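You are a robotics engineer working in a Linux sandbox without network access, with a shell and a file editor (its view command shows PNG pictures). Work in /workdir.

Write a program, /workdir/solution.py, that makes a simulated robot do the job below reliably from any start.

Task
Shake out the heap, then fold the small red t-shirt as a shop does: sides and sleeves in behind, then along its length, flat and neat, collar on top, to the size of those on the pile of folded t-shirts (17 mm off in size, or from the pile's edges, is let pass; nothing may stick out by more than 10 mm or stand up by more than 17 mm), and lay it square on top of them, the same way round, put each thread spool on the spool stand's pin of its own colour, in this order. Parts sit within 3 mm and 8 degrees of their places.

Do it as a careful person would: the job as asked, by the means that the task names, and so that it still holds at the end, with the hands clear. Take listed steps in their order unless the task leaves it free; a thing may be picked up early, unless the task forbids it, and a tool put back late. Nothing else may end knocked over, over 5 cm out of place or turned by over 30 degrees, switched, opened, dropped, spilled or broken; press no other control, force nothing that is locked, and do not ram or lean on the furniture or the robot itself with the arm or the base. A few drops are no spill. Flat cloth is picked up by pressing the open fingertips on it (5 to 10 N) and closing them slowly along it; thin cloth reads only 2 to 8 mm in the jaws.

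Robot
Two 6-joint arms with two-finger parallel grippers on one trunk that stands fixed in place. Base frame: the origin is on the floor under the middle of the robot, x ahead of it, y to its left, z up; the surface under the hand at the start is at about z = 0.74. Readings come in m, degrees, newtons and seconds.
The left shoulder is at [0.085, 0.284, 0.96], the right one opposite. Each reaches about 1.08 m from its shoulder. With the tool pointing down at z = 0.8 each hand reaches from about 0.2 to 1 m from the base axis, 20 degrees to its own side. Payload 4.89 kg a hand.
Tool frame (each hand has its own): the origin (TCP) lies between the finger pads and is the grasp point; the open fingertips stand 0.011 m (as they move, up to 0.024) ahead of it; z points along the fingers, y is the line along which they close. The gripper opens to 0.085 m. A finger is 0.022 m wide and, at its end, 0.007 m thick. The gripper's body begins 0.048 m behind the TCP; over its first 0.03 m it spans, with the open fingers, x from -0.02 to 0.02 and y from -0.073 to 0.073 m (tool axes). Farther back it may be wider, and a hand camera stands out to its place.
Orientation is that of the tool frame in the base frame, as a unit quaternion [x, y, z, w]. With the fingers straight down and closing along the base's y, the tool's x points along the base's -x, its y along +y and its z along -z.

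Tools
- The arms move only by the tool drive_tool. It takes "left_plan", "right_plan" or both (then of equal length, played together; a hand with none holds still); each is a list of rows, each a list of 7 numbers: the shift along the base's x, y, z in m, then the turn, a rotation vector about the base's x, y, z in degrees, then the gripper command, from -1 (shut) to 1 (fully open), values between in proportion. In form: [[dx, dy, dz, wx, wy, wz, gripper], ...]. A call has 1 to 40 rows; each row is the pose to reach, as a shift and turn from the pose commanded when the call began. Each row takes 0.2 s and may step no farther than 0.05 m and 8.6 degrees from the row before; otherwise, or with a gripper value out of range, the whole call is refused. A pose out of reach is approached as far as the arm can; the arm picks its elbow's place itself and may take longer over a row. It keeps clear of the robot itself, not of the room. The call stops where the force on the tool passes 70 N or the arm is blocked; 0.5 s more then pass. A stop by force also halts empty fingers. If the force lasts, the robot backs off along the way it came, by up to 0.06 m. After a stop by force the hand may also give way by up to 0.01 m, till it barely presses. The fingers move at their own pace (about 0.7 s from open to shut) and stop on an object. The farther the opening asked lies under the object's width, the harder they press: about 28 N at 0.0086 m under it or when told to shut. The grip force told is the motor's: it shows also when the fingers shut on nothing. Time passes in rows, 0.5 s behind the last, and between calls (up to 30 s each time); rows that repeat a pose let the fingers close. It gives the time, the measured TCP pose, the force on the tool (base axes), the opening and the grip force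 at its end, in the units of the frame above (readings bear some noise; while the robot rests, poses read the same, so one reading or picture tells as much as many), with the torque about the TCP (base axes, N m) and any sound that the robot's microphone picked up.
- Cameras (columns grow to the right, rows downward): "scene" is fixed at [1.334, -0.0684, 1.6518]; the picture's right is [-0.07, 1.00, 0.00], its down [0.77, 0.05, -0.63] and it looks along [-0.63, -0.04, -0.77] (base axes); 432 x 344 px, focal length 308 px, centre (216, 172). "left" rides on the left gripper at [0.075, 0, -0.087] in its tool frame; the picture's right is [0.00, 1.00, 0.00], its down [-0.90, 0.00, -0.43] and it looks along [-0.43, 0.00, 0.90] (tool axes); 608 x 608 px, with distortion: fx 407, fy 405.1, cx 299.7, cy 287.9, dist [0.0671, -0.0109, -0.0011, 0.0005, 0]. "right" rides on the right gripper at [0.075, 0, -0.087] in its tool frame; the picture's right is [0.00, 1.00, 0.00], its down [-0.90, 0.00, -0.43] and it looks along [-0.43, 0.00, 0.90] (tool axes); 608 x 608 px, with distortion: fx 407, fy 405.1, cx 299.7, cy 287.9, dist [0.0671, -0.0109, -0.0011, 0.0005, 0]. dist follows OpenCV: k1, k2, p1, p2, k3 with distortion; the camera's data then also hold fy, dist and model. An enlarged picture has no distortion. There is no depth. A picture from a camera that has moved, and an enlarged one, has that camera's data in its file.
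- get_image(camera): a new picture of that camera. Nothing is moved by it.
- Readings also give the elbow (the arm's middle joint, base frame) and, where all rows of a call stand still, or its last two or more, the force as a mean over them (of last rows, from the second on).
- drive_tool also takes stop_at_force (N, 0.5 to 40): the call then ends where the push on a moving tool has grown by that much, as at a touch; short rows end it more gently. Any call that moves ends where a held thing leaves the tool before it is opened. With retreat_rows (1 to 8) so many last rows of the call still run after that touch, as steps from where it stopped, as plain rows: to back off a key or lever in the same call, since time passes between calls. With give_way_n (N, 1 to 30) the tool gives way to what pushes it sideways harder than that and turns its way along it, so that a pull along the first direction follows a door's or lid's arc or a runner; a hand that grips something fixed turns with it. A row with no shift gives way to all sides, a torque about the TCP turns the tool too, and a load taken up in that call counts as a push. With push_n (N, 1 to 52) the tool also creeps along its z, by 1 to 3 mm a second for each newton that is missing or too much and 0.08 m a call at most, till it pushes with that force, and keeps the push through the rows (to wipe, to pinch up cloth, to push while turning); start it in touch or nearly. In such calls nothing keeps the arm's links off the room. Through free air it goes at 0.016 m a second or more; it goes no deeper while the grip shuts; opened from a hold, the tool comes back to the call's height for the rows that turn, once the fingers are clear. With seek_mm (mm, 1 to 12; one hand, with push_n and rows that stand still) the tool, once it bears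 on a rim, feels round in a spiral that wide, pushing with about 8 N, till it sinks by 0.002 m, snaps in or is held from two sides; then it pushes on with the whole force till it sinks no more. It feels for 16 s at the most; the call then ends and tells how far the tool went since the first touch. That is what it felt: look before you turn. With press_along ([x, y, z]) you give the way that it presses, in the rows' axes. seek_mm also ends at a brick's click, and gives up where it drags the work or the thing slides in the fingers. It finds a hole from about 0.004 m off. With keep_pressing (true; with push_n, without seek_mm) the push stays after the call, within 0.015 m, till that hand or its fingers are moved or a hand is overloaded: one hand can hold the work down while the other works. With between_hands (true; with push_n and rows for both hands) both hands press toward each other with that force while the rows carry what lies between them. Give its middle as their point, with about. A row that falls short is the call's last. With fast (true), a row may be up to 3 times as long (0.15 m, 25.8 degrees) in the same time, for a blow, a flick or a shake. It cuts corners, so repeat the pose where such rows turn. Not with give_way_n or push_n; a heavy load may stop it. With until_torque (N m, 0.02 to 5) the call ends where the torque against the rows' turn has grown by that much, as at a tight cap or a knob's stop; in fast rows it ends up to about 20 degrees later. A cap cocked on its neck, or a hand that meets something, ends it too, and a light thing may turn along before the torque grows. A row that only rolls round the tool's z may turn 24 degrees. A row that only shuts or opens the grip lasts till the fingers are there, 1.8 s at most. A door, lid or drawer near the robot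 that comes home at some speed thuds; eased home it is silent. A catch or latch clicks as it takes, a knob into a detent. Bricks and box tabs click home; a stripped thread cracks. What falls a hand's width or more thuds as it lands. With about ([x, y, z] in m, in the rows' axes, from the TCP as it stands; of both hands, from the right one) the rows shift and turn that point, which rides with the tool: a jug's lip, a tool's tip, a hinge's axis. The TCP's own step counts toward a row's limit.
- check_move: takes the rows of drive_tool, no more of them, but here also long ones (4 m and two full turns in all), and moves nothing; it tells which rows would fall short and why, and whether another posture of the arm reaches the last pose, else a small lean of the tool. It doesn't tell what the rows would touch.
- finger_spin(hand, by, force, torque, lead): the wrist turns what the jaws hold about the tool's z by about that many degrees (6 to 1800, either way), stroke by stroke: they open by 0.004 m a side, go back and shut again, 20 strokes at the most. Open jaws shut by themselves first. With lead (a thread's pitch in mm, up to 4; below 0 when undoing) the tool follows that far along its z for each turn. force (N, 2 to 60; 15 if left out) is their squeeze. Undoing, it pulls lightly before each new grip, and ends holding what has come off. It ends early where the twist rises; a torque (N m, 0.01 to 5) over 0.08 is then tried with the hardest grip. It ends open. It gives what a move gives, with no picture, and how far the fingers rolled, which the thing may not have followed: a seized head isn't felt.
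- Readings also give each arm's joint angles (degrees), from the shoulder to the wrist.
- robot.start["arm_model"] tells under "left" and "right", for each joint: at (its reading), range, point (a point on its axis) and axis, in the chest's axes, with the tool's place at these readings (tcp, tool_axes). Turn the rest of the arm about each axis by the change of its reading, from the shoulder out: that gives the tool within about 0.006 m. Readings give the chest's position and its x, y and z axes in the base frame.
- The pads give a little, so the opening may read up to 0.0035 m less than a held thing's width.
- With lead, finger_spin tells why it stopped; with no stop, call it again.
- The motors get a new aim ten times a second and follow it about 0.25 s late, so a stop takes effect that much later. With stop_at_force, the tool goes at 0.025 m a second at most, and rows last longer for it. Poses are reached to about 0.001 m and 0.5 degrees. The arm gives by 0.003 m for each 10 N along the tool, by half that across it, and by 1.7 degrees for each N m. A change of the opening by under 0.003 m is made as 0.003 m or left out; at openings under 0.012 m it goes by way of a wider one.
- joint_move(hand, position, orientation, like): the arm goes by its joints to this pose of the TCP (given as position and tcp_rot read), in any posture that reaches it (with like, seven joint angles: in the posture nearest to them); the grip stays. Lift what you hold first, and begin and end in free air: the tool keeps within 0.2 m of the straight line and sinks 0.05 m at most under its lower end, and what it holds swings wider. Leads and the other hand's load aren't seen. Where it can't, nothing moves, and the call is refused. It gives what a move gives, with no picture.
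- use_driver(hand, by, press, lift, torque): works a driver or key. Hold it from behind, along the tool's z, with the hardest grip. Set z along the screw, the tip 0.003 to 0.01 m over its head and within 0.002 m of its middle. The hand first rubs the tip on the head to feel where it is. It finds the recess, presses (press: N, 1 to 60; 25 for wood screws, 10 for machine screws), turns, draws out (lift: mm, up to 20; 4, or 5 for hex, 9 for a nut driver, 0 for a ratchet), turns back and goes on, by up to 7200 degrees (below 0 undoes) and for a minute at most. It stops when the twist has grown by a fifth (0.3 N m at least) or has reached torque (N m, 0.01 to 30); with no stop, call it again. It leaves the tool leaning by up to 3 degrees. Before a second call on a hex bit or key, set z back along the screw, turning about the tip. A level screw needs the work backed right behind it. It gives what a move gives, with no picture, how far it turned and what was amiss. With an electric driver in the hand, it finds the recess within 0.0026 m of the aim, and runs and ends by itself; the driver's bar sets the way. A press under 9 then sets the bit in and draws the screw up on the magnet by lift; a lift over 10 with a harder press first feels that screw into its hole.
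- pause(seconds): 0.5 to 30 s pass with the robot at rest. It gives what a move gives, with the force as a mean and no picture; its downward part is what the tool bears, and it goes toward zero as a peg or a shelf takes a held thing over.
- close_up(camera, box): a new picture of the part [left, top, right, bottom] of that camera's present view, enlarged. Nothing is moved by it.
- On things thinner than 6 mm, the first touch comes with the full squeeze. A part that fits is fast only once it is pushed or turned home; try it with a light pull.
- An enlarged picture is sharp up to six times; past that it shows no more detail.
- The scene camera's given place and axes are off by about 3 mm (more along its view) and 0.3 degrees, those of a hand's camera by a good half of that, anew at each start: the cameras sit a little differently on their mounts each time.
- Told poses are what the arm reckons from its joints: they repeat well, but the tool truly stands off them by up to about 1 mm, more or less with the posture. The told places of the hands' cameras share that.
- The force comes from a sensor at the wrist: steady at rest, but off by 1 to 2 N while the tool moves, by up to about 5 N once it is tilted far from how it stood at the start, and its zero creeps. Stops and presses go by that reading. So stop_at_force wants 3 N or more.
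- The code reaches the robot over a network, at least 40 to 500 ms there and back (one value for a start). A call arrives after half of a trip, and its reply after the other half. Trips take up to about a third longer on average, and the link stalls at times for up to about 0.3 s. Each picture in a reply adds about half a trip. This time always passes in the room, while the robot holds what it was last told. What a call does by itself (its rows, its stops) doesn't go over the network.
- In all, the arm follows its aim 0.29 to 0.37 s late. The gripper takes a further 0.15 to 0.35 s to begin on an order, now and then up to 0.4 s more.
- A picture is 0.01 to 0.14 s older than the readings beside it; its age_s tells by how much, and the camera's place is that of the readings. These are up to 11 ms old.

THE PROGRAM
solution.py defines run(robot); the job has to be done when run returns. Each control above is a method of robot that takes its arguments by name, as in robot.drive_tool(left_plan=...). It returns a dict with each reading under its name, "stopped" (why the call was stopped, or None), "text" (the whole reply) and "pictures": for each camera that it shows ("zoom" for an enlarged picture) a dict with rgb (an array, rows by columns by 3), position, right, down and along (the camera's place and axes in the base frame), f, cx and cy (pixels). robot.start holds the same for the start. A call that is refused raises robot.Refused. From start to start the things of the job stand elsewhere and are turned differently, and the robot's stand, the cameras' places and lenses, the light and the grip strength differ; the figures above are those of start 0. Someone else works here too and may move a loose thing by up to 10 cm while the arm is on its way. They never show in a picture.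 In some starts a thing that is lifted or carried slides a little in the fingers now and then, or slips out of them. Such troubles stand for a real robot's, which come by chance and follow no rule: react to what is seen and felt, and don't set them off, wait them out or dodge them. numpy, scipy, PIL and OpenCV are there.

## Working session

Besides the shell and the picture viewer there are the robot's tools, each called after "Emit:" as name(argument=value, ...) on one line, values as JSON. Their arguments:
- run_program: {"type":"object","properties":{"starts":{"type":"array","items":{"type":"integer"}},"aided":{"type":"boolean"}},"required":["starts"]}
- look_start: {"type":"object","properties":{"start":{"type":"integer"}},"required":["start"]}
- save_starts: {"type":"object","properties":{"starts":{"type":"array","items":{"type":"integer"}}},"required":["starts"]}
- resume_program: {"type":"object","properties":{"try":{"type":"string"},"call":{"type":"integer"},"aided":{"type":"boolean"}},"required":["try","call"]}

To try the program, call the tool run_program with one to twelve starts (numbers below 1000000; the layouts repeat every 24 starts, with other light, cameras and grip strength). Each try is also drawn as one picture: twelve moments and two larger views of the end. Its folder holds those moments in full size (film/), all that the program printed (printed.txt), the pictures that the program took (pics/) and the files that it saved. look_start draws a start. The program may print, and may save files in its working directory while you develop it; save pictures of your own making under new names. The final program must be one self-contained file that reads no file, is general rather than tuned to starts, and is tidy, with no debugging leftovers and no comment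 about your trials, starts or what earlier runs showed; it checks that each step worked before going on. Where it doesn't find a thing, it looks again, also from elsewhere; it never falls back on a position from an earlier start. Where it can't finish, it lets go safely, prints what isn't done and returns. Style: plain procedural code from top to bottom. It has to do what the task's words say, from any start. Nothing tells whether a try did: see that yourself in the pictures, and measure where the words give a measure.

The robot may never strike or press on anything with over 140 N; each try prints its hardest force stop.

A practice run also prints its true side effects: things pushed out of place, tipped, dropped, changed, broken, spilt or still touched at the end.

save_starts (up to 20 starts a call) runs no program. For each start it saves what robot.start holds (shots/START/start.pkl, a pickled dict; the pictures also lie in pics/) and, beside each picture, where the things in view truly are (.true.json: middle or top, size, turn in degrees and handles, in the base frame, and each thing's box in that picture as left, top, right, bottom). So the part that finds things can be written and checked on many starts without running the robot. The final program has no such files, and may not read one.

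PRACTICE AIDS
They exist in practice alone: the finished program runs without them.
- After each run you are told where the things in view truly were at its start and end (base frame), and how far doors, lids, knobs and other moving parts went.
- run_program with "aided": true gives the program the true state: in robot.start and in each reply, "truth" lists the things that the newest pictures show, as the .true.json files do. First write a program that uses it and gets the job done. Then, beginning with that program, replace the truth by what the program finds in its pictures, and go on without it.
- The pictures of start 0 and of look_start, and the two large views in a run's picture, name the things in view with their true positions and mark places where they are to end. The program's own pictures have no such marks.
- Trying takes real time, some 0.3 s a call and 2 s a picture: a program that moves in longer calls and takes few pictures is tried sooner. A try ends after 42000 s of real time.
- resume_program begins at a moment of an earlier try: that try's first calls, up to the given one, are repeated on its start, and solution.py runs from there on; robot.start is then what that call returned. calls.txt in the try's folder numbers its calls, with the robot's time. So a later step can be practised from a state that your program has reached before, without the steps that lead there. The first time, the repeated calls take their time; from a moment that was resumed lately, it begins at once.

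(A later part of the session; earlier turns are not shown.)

Emit:
run_program(starts=[0,1,2,3,4,5,7,8,9,10,13,20], aided=true)

```text
start 0: the program ran to its end; ended at 271 s after 104 calls; force stops 0; side effects: none; picture: runs/012_start0/film.png
truly, at the start (base frame, m): small red t-shirt middle [0.994, -0.391, 0.772], its own corners (two of the hem, then the upper outer ends) [[0.917, -0.371, 0.741], [0.988, -0.386, 0.741], [1.011, -0.5, 0.741], [0.964, -0.301, 0.741]], the middle of its top edge [1.067, -0.438, 0.745], 21% lying open; red thread spool middle [0.55, 0.305, 0.767], turned 8.0 degrees; orange thread spool middle [0.67, 0.172, 0.752], turned 2.0 degrees; yellow thread spool middle [0.623, 0.346, 0.767], turned 90.0 degrees; green thread spool middle [0.582, 0.228, 0.767], turned 85.0 degrees; blue thread spool middle [0.568, 0.346, 0.767], turned 90.0 degrees; purple thread spool middle [0.677, 0.346, 0.767], turned 90.0 degrees; black thread spool middle [0.623, 0.29, 0.767], turned 90.0 degrees; grey sewing board middle [0.705, 0.29, 0.744], turned -90.0 degrees; spool stand middle [0.797, 0.29, 0.77], turned -90.0 degrees
truly, at the end (base frame, m): small red t-shirt middle [0.673, -0.468, 0.796], its own corners (two of the hem, then the upper outer ends) [[0.825, -0.418, 0.747], [0.743, -0.48, 0.783], [0.758, -0.566, 0.757], [0.608, -0.504, 0.792]], the middle of its top edge [0.701, -0.467, 0.807], 29% lying open; red thread spool middle [0.55, 0.305, 0.767], turned 8.0 degrees; orange thread spool middle [0.67, 0.172, 0.752], turned 2.0 degrees; yellow thread spool middle [0.623, 0.346, 0.767], turned 90.0 degrees; green thread spool middle [0.582, 0.228, 0.767], turned 85.0 degrees; blue thread spool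 middle [0.568, 0.346, 0.767], turned 90.0 degrees; purple thread spool middle [0.677, 0.346, 0.767], turned 90.0 degrees; black thread spool middle [0.623, 0.29, 0.767], turned 90.0 degrees; folded t-shirt middle [0.664, -0.458, 0.771], turned -90.0 degrees; folded t-shirt middle [0.674, -0.455, 0.75], turned -92.0 degrees; grey sewing board middle [0.705, 0.29, 0.744], turned -90.0 degrees

start 1: the program ran to its end; ended at 278 s after 104 calls; force stops 0; side effects: none; picture: runs/012_start1/film.png
truly, at the start (base frame, m): small red t-shirt middle [0.898, -0.492, 0.772], its own corners (two of the hem, then the upper outer ends) [[0.82, -0.473, 0.741], [0.892, -0.487, 0.741], [0.916, -0.601, 0.741], [0.867, -0.402, 0.741]], the middle of its top edge [0.971, -0.538, 0.745], 21% lying open; red thread spool middle [0.468, 0.19, 0.767], turned 90.0 degrees; orange thread spool middle [0.621, 0.071, 0.758], turned -118.0 degrees; yellow thread spool middle [0.495, 0.262, 0.767], turned -133.0 degrees; green thread spool middle [0.449, 0.131, 0.767], turned 104.0 degrees; blue thread spool middle [0.445, 0.26, 0.767], turned -49.0 degrees; purple thread spool middle [0.577, 0.246, 0.767], turned 90.0 degrees; black thread spool middle [0.512, 0.16, 0.767], turned 68.0 degrees; spool stand middle [0.697, 0.19, 0.77], turned -90.0 degrees; grey sewing board middle [0.605, 0.19, 0.744], turned -90.0 degrees; folded t-shirt middle [0.537, -0.536, 0.771], turned -103.0 degrees; folded t-shirt middle [0.547, -0.537, 0.75], turned -105.0 degrees
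truly, at the end (base frame, m): small red t-shirt middle [0.53, -0.528, 0.798], its own corners (two of the hem, then the upper outer ends) [[0.69, -0.548, 0.776], [0.633, -0.605, 0.783], [0.492, -0.492, 0.802], [0.479, -0.564, 0.805]], the middle of its top edge [0.561, -0.547, 0.812], 26% lying open; red thread spool middle [0.468, 0.19, 0.767], turned 90.0 degrees; orange thread spool middle [0.621, 0.071, 0.758], turned -118.0 degrees; yellow thread spool middle [0.495, 0.262, 0.767], turned -133.0 degrees; green thread spool middle [0.449, 0.131, 0.767], turned 104.0 degrees; blue thread spool middle [0.445, 0.26, 0.767], turned -49.0 degrees; purple thread spool middle [0.577, 0.246, 0.767], turned 90.0 degrees; black thread spool middle [0.512, 0.16, 0.767], turned 68.0 degrees; folded t-shirt middle [0.537, -0.536, 0.771], turned -103.0 degrees; folded t-shirt middle [0.547, -0.537, 0.75], turned -105.0 degrees; grey sewing board middle [0.605, 0.19, 0.744], turned -90.0 degrees; spool stand middle [0.697, 0.19, 0.77], turned -90.0 degrees

start 2: the program ran to its end; ended at 241 s after 104 calls; force stops 0; side effects: none; picture: runs/012_start2/film.png
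truly, at the start (base frame, m): small red t-shirt middle [0.798, -0.351, 0.772], its own corners (two of the hem, then the upper outer ends) [[0.724, -0.322, 0.741], [0.794, -0.345, 0.741], [0.803, -0.461, 0.741], [0.78, -0.258, 0.741]], the middle of its top edge [0.866, -0.406, 0.745], 20% lying open; red thread spool middle [0.346, 0.407, 0.767], turned -92.0 degrees; orange thread spool middle [0.477, 0.334, 0.767], turned 90.0 degrees; yellow thread spool middle [0.423, 0.446, 0.767], turned 90.0 degrees; green thread spool middle [0.311, 0.328, 0.752], turned -89.0 degrees; blue thread spool middle [0.345, 0.495, 0.752], turned 12.0 degrees; purple thread spool middle [0.477, 0.446, 0.767], turned 90.0 degrees; black thread spool middle [0.455, 0.378, 0.767], turned 111.0 degrees; spool stand middle [0.597, 0.39, 0.77], turned -90.0 degrees; grey sewing board middle [0.505, 0.39, 0.744], turned -90.0 degrees
truly, at the end (base frame, m): small red t-shirt middle [0.476, -0.366, 0.797], its own corners (two of the hem, then the upper outer ends) [[0.652, -0.372, 0.778], [0.609, -0.412, 0.756], [0.433, -0.384, 0.799], [0.403, -0.417, 0.805]], the middle of its top edge [0.497, -0.394, 0.787], 27% lying open; red thread spool middle [0.346, 0.407, 0.767], turned -92.0 degrees; orange thread spool middle [0.477, 0.334, 0.767], turned 90.0 degrees; yellow thread spool middle [0.423, 0.446, 0.767], turned 90.0 degrees; green thread spool middle [0.311, 0.328, 0.752], turned -89.0 degrees; blue thread spool middle [0.345, 0.495, 0.752], turned 12.0 degrees; purple thread spool middle [0.477, 0.446, 0.767], turned 90.0 degrees; black thread spool middle [0.455, 0.378, 0.767], turned 111.0 degrees; folded t-shirt middle [0.492, -0.361, 0.771], turned -95.0 degrees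; grey sewing board middle [0.505, 0.39, 0.744], turned -90.0 degrees; spool stand middle [0.597, 0.39, 0.77], turned -90.0 degrees; folded t-shirt middle [0.502, -0.363, 0.75], turned -98.0 degrees

start 3: the program ran to its end; ended at 265 s after 106 calls; force stops 0; side effects: none; picture: runs/012_start3/film.png
truly, at the start (base frame, m): small red t-shirt middle [1.033, -0.452, 0.772], its own corners (two of the hem, then the upper outer ends) [[0.956, -0.433, 0.741], [1.027, -0.447, 0.741], [1.051, -0.561, 0.741], [1.003, -0.362, 0.741]], the middle of its top edge [1.106, -0.498, 0.745], 20% lying open; red thread spool middle [0.618, 0.34, 0.767], turned 90.0 degrees; orange thread spool middle [0.7, 0.211, 0.758], turned -24.0 degrees; yellow thread spool middle [0.687, 0.417, 0.767], turned -72.0 degrees; green thread spool middle [0.578, 0.25, 0.758], turned -122.0 degrees; blue thread spool middle [0.618, 0.396, 0.767], turned 90.0 degrees; purple thread spool middle [0.727, 0.396, 0.767], turned 90.0 degrees; black thread spool middle [0.673, 0.34, 0.767], turned 90.0 degrees; grey sewing board middle [0.755, 0.34, 0.744], turned -90.0 degrees; spool stand middle [0.847, 0.34, 0.77], turned -90.0 degrees; folded t-shirt middle [0.771, -0.403, 0.771], turned -81.0 degrees; folded t-shirt middle [0.782, -0.391, 0.75], turned -83.0 degrees
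truly, at the end (base frame, m): small red t-shirt middle [0.786, -0.405, 0.8], its own corners (two of the hem, then the upper outer ends) [[0.933, -0.346, 0.756], [0.86, -0.45, 0.784], [0.898, -0.37, 0.8], [0.755, -0.435, 0.803]], the middle of its top edge [0.793, -0.396, 0.793], 26% lying open; red thread spool middle [0.618, 0.34, 0.767], turned 90.0 degrees; orange thread spool middle [0.7, 0.211, 0.758], turned -24.0 degrees; yellow thread spool middle [0.687, 0.417, 0.767], turned -72.0 degrees; green thread spool middle [0.578, 0.25, 0.758], turned -122.0 degrees; blue thread spool middle [0.618, 0.396, 0.767], turned 90.0 degrees; purple thread spool middle [0.727, 0.396, 0.767], turned 90.0 degrees; black thread spool middle [0.673, 0.34, 0.767], turned 90.0 degrees; folded t-shirt middle [0.771, -0.403, 0.771], turned -81.0 degrees; folded t-shirt middle [0.782, -0.391, 0.75], turned -83.0 degrees; grey sewing board middle [0.755, 0.34, 0.744], turned -90.0 degrees

start 4: the program ran to its end; ended at 258 s after 104 calls; force stops 0; side effects: none; picture: runs/012_start4/film.png
truly, at the start (base frame, m): small red t-shirt middle [0.877, -0.44, 0.772], its own corners (two of the hem, then the upper outer ends) [[0.798, -0.43, 0.741], [0.871, -0.436, 0.741], [0.907, -0.547, 0.741], [0.837, -0.354, 0.741]], the middle of its top edge [0.955, -0.478, 0.745], 21% lying open; red thread spool middle [0.449, 0.214, 0.767], turned 82.0 degrees; orange thread spool middle [0.523, 0.13, 0.758], turned 138.0 degrees; yellow thread spool middle [0.523, 0.361, 0.752], turned -173.0 degrees; green thread spool middle [0.448, 0.169, 0.767], turned 11.0 degrees; blue thread spool middle [0.489, 0.345, 0.752], turned 171.0 degrees; purple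 thread spool middle [0.577, 0.296, 0.767], turned 90.0 degrees; black thread spool middle [0.507, 0.205, 0.767], turned 9.0 degrees; grey sewing board middle [0.605, 0.24, 0.744], turned -90.0 degrees; spool stand middle [0.697, 0.24, 0.77], turned -90.0 degrees; folded t-shirt middle [0.559, -0.503, 0.771], turned -100.0 degrees; folded t-shirt middle [0.569, -0.506, 0.75], turned -102.0 degrees
truly, at the end (base frame, m): small red t-shirt middle [0.567, -0.511, 0.797], its own corners (two of the hem, then the upper outer ends) [[0.71, -0.442, 0.745], [0.642, -0.539, 0.783], [0.643, -0.589, 0.796], [0.486, -0.541, 0.811]], the middle of its top edge [0.569, -0.549, 0.813], 29% lying open; red thread spool middle [0.449, 0.214, 0.767], turned 82.0 degrees; orange thread spool middle [0.523, 0.13, 0.758], turned 138.0 degrees; yellow thread spool middle [0.523, 0.361, 0.752], turned -173.0 degrees; green thread spool middle [0.448, 0.169, 0.767], turned 11.0 degrees; blue thread spool middle [0.489, 0.345, 0.752], turned 171.0 degrees; purple thread spool middle [0.577, 0.296, 0.767], turned 90.0 degrees; black thread spool middle [0.507, 0.205, 0.767], turned 9.0 degrees; folded t-shirt middle [0.559, -0.503, 0.771], turned -100.0 degrees; folded t-shirt middle [0.569, -0.506, 0.75], turned -102.0 degrees; grey sewing board middle [0.605, 0.24, 0.744], turned -90.0 degrees; spool stand middle [0.697, 0.24, 0.77], turned -90.0 degrees

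start 5: the program ran to its end; ended at 252 s after 106 calls; force stops 0; side effects: none; picture: runs/012_start5/film.png
truly, at the start (base frame, m): small red t-shirt middle [0.797, -0.331, 0.772], its own corners (two of the hem, then the upper outer ends) [[0.72, -0.311, 0.741], [0.791, -0.326, 0.741], [0.814, -0.44, 0.741], [0.767, -0.241, 0.741]], the middle of its top edge [0.87, -0.378, 0.745], 21% lying open; red thread spool middle [0.341, 0.349, 0.767], turned 38.0 degrees; orange thread spool middle [0.475, 0.268, 0.752], turned -11.0 degrees; yellow thread spool middle [0.423, 0.446, 0.767], turned 90.0 degrees; green thread spool middle [0.316, 0.28, 0.752], turned 130.0 degrees; blue thread spool middle [0.345, 0.465, 0.767], turned -18.0 degrees; purple thread spool middle [0.477, 0.446, 0.767], turned 90.0 degrees; black thread spool middle [0.423, 0.39, 0.767], turned 90.0 degrees; spool stand middle [0.597, 0.39, 0.77], turned -90.0 degrees; grey sewing board middle [0.505, 0.39, 0.744], turned -90.0 degrees; folded t-shirt middle [0.52, -0.34, 0.771], turned -81.0 degrees; folded t-shirt middle [0.531, -0.329, 0.75], turned -84.0 degrees
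truly, at the end (base frame, m): small red t-shirt middle [0.494, -0.34, 0.796], its own corners (two of the hem, then the upper outer ends) [[0.656, -0.294, 0.759], [0.617, -0.349, 0.798], [0.444, -0.307, 0.791], [0.484, -0.399, 0.815]], the middle of its top edge [0.542, -0.343, 0.796], 28% lying open; red thread spool middle [0.341, 0.349, 0.767], turned 38.0 degrees; orange thread spool middle [0.475, 0.268, 0.752], turned -11.0 degrees; yellow thread spool middle [0.423, 0.446, 0.767], turned 90.0 degrees; green thread spool middle [0.316, 0.28, 0.752], turned 130.0 degrees; blue thread spool middle [0.345, 0.465, 0.767], turned -18.0 degrees; purple thread spool middle [0.477, 0.446, 0.767], turned 90.0 degrees; black thread spool middle [0.423, 0.39, 0.767], turned 90.0 degrees; folded t-shirt middle [0.521, -0.34, 0.771], turned -81.0 degrees; grey sewing board middle [0.505, 0.39, 0.744], turned -90.0 degrees; folded t-shirt middle [0.533, -0.328, 0.75], turned -83.0 degrees; spool stand middle [0.597, 0.39, 0.77], turned -90.0 degrees

start 7: the program ran to its end; ended at 242 s after 108 calls; force stops 0; side effects: none; picture: runs/012_start7/film.png
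truly, at the start (base frame, m): small red t-shirt middle [0.772, -0.478, 0.772], its own corners (two of the hem, then the upper outer ends) [[0.693, -0.472, 0.741], [0.766, -0.474, 0.741], [0.808, -0.583, 0.741], [0.728, -0.395, 0.741]], the middle of its top edge [0.852, -0.512, 0.745], 21% lying open; red thread spool middle [0.385, 0.273, 0.767], turned -91.0 degrees; orange thread spool middle [0.554, 0.161, 0.758], turned -13.0 degrees; yellow thread spool middle [0.423, 0.346, 0.767], turned 90.0 degrees; green thread spool middle [0.377, 0.17, 0.752], turned -173.0 degrees; blue thread spool middle [0.346, 0.346, 0.767], turned -46.0 degrees; purple thread spool middle [0.477, 0.405, 0.752], turned 3.0 degrees; black thread spool middle [0.439, 0.275, 0.767], turned 169.0 degrees; spool stand middle [0.597, 0.29, 0.77], turned -90.0 degrees; grey sewing board middle [0.505, 0.29, 0.744], turned -90.0 degrees
truly, at the end (base frame, m): small red t-shirt middle [0.411, -0.44, 0.793], its own corners (two of the hem, then the upper outer ends) [[0.55, -0.442, 0.793], [0.524, -0.482, 0.79], [0.42, -0.378, 0.792], [0.416, -0.503, 0.797]], the middle of its top edge [0.501, -0.48, 0.8], 26% lying open; red thread spool middle [0.385, 0.273, 0.767], turned -91.0 degrees; orange thread spool middle [0.554, 0.161, 0.758], turned -13.0 degrees; yellow thread spool middle [0.423, 0.346, 0.767], turned 90.0 degrees; green thread spool middle [0.377, 0.17, 0.752], turned -173.0 degrees; blue thread spool middle [0.346, 0.346, 0.767], turned -46.0 degrees; purple thread spool middle [0.477, 0.405, 0.752], turned 3.0 degrees; black thread spool middle [0.439, 0.275, 0.767], turned 169.0 degrees; grey sewing board middle [0.505, 0.29, 0.744], turned -90.0 degrees; spool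 stand middle [0.597, 0.29, 0.77], turned -90.0 degrees; folded t-shirt middle [0.448, -0.449, 0.771], turned -106.0 degrees; folded t-shirt middle [0.457, -0.447, 0.75], turned -110.0 degrees

start 8: the program ran to its end; ended at 274 s after 100 calls; force stops 0; side effects: none; picture: runs/012_start8/film.png
truly, at the start (base frame, m): small red t-shirt middle [1.026, -0.41, 0.772], its own corners (two of the hem, then the upper outer ends) [[0.951, -0.437, 0.741], [1.019, -0.409, 0.741], [1.101, -0.491, 0.741], [0.952, -0.351, 0.741]], the middle of its top edge [1.113, -0.409, 0.745], 20% lying open; red thread spool middle [0.546, 0.28, 0.767], turned 31.0 degrees; orange thread spool middle [0.682, 0.164, 0.758], turned -25.0 degrees; yellow thread spool middle [0.632, 0.368, 0.767], turned -9.0 degrees; green thread spool middle [0.541, 0.213, 0.767], turned 66.0 degrees; blue thread spool middle [0.564, 0.333, 0.767], turned 93.0 degrees; purple thread spool middle [0.677, 0.346, 0.767], turned 90.0 degrees; black thread spool middle [0.622, 0.269, 0.767], turned 128.0 degrees; grey sewing board middle [0.705, 0.29, 0.744], turned -90.0 degrees; spool stand middle [0.797, 0.29, 0.77], turned -90.0 degrees; folded t-shirt middle [0.666, -0.422, 0.771], turned -107.0 degrees; folded t-shirt middle [0.675, -0.421, 0.75], turned -109.0 degrees
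truly, at the end (base frame, m): small red t-shirt middle [0.639, -0.415, 0.795], its own corners (two of the hem, then the upper outer ends) [[0.786, -0.405, 0.797], [0.746, -0.487, 0.794], [0.659, -0.381, 0.793], [0.626, -0.448, 0.796]], the middle of its top edge [0.728, -0.458, 0.804], 27% lying open; red thread spool middle [0.546, 0.28, 0.767], turned 31.0 degrees; orange thread spool middle [0.682, 0.164, 0.758], turned -25.0 degrees; yellow thread spool middle [0.632, 0.368, 0.767], turned -9.0 degrees; green thread spool middle [0.541, 0.213, 0.767], turned 66.0 degrees; blue thread spool middle [0.564, 0.333, 0.767], turned 93.0 degrees; purple thread spool middle [0.677, 0.346, 0.767], turned 90.0 degrees; black thread spool middle [0.622, 0.269, 0.767], turned 128.0 degrees; folded t-shirt middle [0.666, -0.422, 0.771], turned -107.0 degrees; folded t-shirt middle [0.675, -0.421, 0.75], turned -109.0 degrees; grey sewing board middle [0.705, 0.29, 0.744], turned -90.0 degrees

start 9: the program ran to its end; ended at 223 s after 100 calls; force stops 0; side effects: none; picture: runs/012_start9/film.png
truly, at the start (base frame, m): small red t-shirt middle [0.846, -0.639, 0.772], its own corners (two of the hem, then the upper outer ends) [[0.767, -0.635, 0.741], [0.84, -0.635, 0.741], [0.884, -0.743, 0.741], [0.8, -0.557, 0.741]], the middle of its top edge [0.927, -0.671, 0.745], 21% lying open; red thread spool middle [0.36, 0.137, 0.752], turned 94.0 degrees; orange thread spool middle [0.579, 0.014, 0.758], turned 126.0 degrees; yellow thread spool middle [0.473, 0.196, 0.767], turned 90.0 degrees; green thread spool middle [0.404, 0.089, 0.767], turned -138.0 degrees; blue thread spool middle [0.415, 0.224, 0.767], turned -48.0 degrees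; purple thread spool middle [0.527, 0.196, 0.767], turned 90.0 degrees; black thread spool middle [0.484, 0.112, 0.767], turned -101.0 degrees; grey sewing board middle [0.555, 0.14, 0.744], turned -90.0 degrees; spool stand middle [0.647, 0.14, 0.77], turned -90.0 degrees
truly, at the end (base frame, m): small red t-shirt middle [0.493, -0.617, 0.795], its own corners (two of the hem, then the upper outer ends) [[0.597, -0.535, 0.799], [0.609, -0.575, 0.803], [0.452, -0.576, 0.794], [0.531, -0.667, 0.796]], the middle of its top edge [0.588, -0.58, 0.808], 25% lying open; red thread spool middle [0.36, 0.137, 0.752], turned 94.0 degrees; orange thread spool middle [0.579, 0.014, 0.758], turned 126.0 degrees; yellow thread spool middle [0.473, 0.196, 0.767], turned 90.0 degrees; green thread spool middle [0.404, 0.089, 0.767], turned -138.0 degrees; blue thread spool middle [0.415, 0.224, 0.767], turned -48.0 degrees; purple thread spool middle [0.527, 0.196, 0.767], turned 90.0 degrees; black thread spool middle [0.484, 0.112, 0.767], turned -101.0 degrees; folded t-shirt middle [0.52, -0.608, 0.771], turned -66.0 degrees; folded t-shirt middle [0.528, -0.601, 0.75], turned -69.0 degrees; grey sewing board middle [0.555, 0.14, 0.744], turned -90.0 degrees; spool stand middle [0.647, 0.14, 0.77], turned -90.0 degrees

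start 10: the program ran to its end; ended at 236 s after 100 calls; force stops 0; side effects: none; picture: runs/012_start10/film.png
truly, at the start (base frame, m): small red t-shirt middle [0.926, -0.414, 0.772], its own corners (two of the hem, then the upper outer ends) [[0.848, -0.427, 0.741], [0.919, -0.412, 0.741], [0.985, -0.508, 0.741], [0.864, -0.343, 0.741]], the middle of its top edge [1.012, -0.429, 0.745], 21% lying open; red thread spool middle [0.468, 0.34, 0.767], turned 90.0 degrees; orange thread spool middle [0.517, 0.215, 0.758], turned 126.0 degrees; yellow thread spool middle [0.523, 0.455, 0.752], turned -170.0 degrees; green thread spool middle [0.43, 0.222, 0.752], turned -18.0 degrees; blue thread spool middle [0.481, 0.398, 0.767], turned -97.0 degrees; purple thread spool middle [0.577, 0.396, 0.767], turned 90.0 degrees; black thread spool middle [0.514, 0.29, 0.767], turned -142.0 degrees; grey sewing board middle [0.605, 0.34, 0.744], turned -90.0 degrees; spool stand middle [0.697, 0.34, 0.77], turned -90.0 degrees; folded t-shirt middle [0.577, -0.367, 0.771], turned -82.0 degrees; folded t-shirt middle [0.589, -0.357, 0.75], turned -85.0 degrees
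truly, at the end (base frame, m): small red t-shirt middle [0.546, -0.37, 0.795], its own corners (two of the hem, then the upper outer ends) [[0.66, -0.31, 0.789], [0.672, -0.374, 0.788], [0.537, -0.317, 0.795], [0.571, -0.434, 0.795]], the middle of its top edge [0.648, -0.365, 0.79], 25% lying open; red thread spool middle [0.468, 0.34, 0.767], turned 90.0 degrees; orange thread spool middle [0.517, 0.215, 0.758], turned 126.0 degrees; yellow thread spool middle [0.523, 0.455, 0.752], turned -170.0 degrees; green thread spool middle [0.43, 0.222, 0.752], turned -18.0 degrees; blue thread spool middle [0.481, 0.398, 0.767], turned -97.0 degrees; purple thread spool middle [0.577, 0.396, 0.767], turned 90.0 degrees; black thread spool middle [0.514, 0.29, 0.767], turned -142.0 degrees; folded t-shirt middle [0.577, -0.367, 0.771], turned -82.0 degrees; folded t-shirt middle [0.589, -0.357, 0.75], turned -85.0 degrees; grey sewing board middle [0.605, 0.34, 0.744], turned -90.0 degrees; spool stand middle [0.697, 0.34, 0.77], turned -90.0 degrees

start 13: the program ran to its end; ended at 267 s after 100 calls; force stops 0; side effects: none; picture: runs/012_start13/film.png
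truly, at the start (base frame, m): small red t-shirt middle [0.929, -0.276, 0.772], its own corners (two of the hem, then the upper outer ends) [[0.851, -0.262, 0.741], [0.923, -0.271, 0.741], [0.954, -0.384, 0.741], [0.894, -0.189, 0.741]], the middle of its top edge [1.006, -0.318, 0.745], 21% lying open; red thread spool middle [0.528, 0.39, 0.767], turned 23.0 degrees; orange thread spool middle [0.627, 0.334, 0.767], turned 90.0 degrees; yellow thread spool middle [0.588, 0.466, 0.767], turned 94.0 degrees; green thread spool middle [0.518, 0.334, 0.767], turned 90.0 degrees; blue thread spool middle [0.456, 0.467, 0.752], turned 97.0 degrees; purple thread spool middle [0.627, 0.446, 0.767], turned 90.0 degrees; black thread spool middle [0.573, 0.39, 0.767], turned 90.0 degrees; grey sewing board middle [0.655, 0.39, 0.744], turned -90.0 degrees; spool stand middle [0.747, 0.39, 0.77], turned -90.0 degrees; folded t-shirt middle [0.655, -0.317, 0.771], turned -119.0 degrees; folded t-shirt middle [0.663, -0.314, 0.75], turned -122.0 degrees
truly, at the end (base frame, m): small red t-shirt middle [0.637, -0.299, 0.794], its own corners (two of the hem, then the upper outer ends) [[0.762, -0.327, 0.792], [0.733, -0.402, 0.799], [0.655, -0.248, 0.79], [0.622, -0.348, 0.797]], the middle of its top edge [0.728, -0.345, 0.801], 27% lying open; red thread spool middle [0.528, 0.39, 0.767], turned 23.0 degrees; orange thread spool middle [0.627, 0.334, 0.767], turned 90.0 degrees; yellow thread spool middle [0.588, 0.466, 0.767], turned 94.0 degrees; green thread spool middle [0.518, 0.334, 0.767], turned 90.0 degrees; blue thread spool middle [0.456, 0.467, 0.752], turned 97.0 degrees; purple thread spool middle [0.627, 0.446, 0.767], turned 90.0 degrees; black thread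 spool middle [0.573, 0.39, 0.767], turned 90.0 degrees; folded t-shirt middle [0.655, -0.317, 0.771], turned -119.0 degrees; folded t-shirt middle [0.663, -0.314, 0.75], turned -122.0 degrees; grey sewing board middle [0.655, 0.39, 0.744], turned -90.0 degrees; spool stand middle [0.747, 0.39, 0.77], turned -90.0 degrees

start 20: the program ran to its end; ended at 271 s after 111 calls; force stops 0; side effects: none; picture: runs/012_start20/film.png
truly, at the start (base frame, m): small red t-shirt middle [0.741, -0.751, 0.772], its own corners (two of the hem, then the upper outer ends) [[0.667, -0.779, 0.741], [0.734, -0.75, 0.741], [0.818, -0.831, 0.741], [0.666, -0.694, 0.741]], the middle of its top edge [0.828, -0.748, 0.745], 21% lying open; red thread spool middle [0.318, 0.04, 0.767], turned 90.0 degrees; orange thread spool middle [0.506, -0.071, 0.758], turned -130.0 degrees; yellow thread spool middle [0.373, 0.096, 0.767], turned 90.0 degrees; green thread spool middle [0.291, -0.012, 0.767], turned 158.0 degrees; blue thread spool middle [0.311, 0.109, 0.767], turned -151.0 degrees; purple thread spool middle [0.427, 0.096, 0.767], turned 90.0 degrees; black thread spool middle [0.407, 0.048, 0.767], turned -8.0 degrees; spool stand middle [0.547, 0.04, 0.77], turned -90.0 degrees; grey sewing board middle [0.455, 0.04, 0.744], turned -90.0 degrees; folded t-shirt middle [0.39, -0.686, 0.771], turned -76.0 degrees; folded t-shirt middle [0.4, -0.673, 0.75], turned -79.0 degrees
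truly, at the end (base frame, m): small red t-shirt middle [0.406, -0.688, 0.792], its own corners (two of the hem, then the upper outer ends) [[0.508, -0.67, 0.787], [0.543, -0.725, 0.742], [0.525, -0.69, 0.741], [0.44, -0.639, 0.808]], the middle of its top edge [0.387, -0.635, 0.788], 29% lying open; red thread spool middle [0.318, 0.04, 0.767], turned 90.0 degrees; orange thread spool middle [0.506, -0.071, 0.758], turned -130.0 degrees; yellow thread spool middle [0.373, 0.096, 0.767], turned 90.0 degrees; green thread spool middle [0.291, -0.012, 0.767], turned 158.0 degrees; blue thread spool middle [0.311, 0.109, 0.767], turned -151.0 degrees; purple thread spool middle [0.427, 0.096, 0.767], turned 90.0 degrees; black thread spool middle [0.407, 0.048, 0.767], turned -8.0 degrees; folded t-shirt middle [0.39, -0.686, 0.771], turned -76.0 degrees; folded t-shirt middle [0.4, -0.673, 0.75], turned -79.0 degrees; grey sewing board middle [0.455, 0.04, 0.744], turned -90.0 degrees; spool stand middle [0.547, 0.04, 0.77], turned -90.0 degrees
```

```bash
cd /workdir; python3 dev/grid.py 012 4flat,8one,7spots-1,Astrip,Cpacket,Glaid,Hpatted,Jfixed 16 124 0.85; python3 dev/grid.py 012 4flat,7spots-1,Astrip,Cpacket,Glaid 10 200 0.85; grep -h "^RESULT\|^packet\|^strip\|^layout" runs/012_start{0,1,7,10}/log.txt | cut -c1-170
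```

```text
layout 0 {'deep': 0.013, 'open': 0.04, 'short': 0.0, 'pat': 0.012, 'fix': 'relay'}
strip [ 0.4512  0.1791 -1.6763 -1.5761  0.0765  0.    ]
packet [ 0.2308  0.1874 -0.1761  0.0406  0.      0.036 ]
RESULT Glaid off [-15.3  -4.6  -4.9] size [228. 181.] top 37 print 0.0
RESULT Hpatted off [-13.2   4.1   1.2] size [234. 177.] top 33 print 0.0
RESULT Jfixed off [ 26.5 -12.1  -8.2] size [288. 192.] top 51 print 0.0
layout 1 {'deep': 0.017, 'open': 0.045, 'short': 0.0, 'pat': 0.016, 'fix': 'relay'}
strip [0.449  0.182  0.     1.6606 0.0773 0.    ]
packet [ 0.2205  0.1893 -0.541   0.038   0.      0.04  ]
RESULT Glaid off [-15.1   0.1   0.6] size [235. 182.] top 39 print 0.0
RESULT Hpatted off [-16.1   0.1   0.5] size [237. 180.] top 35 print 0.0
RESULT Jfixed off [23.1  0.6 -2.9] size [283. 180.] top 44 print 0.0
layout 7 {'deep': 0.013, 'open': 0.04, 'short': 0.008, 'pat': 0.012, 'fix': 'slide'}
strip [ 0.4452  0.177  -1.9019 -1.9525  0.0754  0.    ]
packet [0.2441 0.1792 2.3215 0.0389 0.     0.039 ]
RESULT Glaid off [-18.5  -3.2  -1.1] size [233. 176.] top 39 print 0.0
RESULT Hpatted off [-19.   -3.9  -0.5] size [236. 179.] top 33 print 0.0
RESULT Jfixed off [-17.7  -2.2  -0.2] size [236. 178.] top 33 print 0.0
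layout 10 {'deep': 0.017, 'open': 0.045, 'short': 0.0, 'pat': 0.012, 'fix': 'slide'}
strip [ 0.4448  0.1784 -1.3023 -1.6597  0.0762  0.    ]
packet [ 0.2295  0.1813 -0.5508  0.0381  0.      0.036 ]
RESULT Glaid off [-17.5  -5.4  -4.8] size [228. 173.] top 41 print 0.0
RESULT Hpatted off [-18.   -4.6  -4.2] size [228. 177.] top 32 print 0.0
RESULT Jfixed off [-17.4  -3.1  -3.7] size [227. 175.] top 36 print 0.0
```

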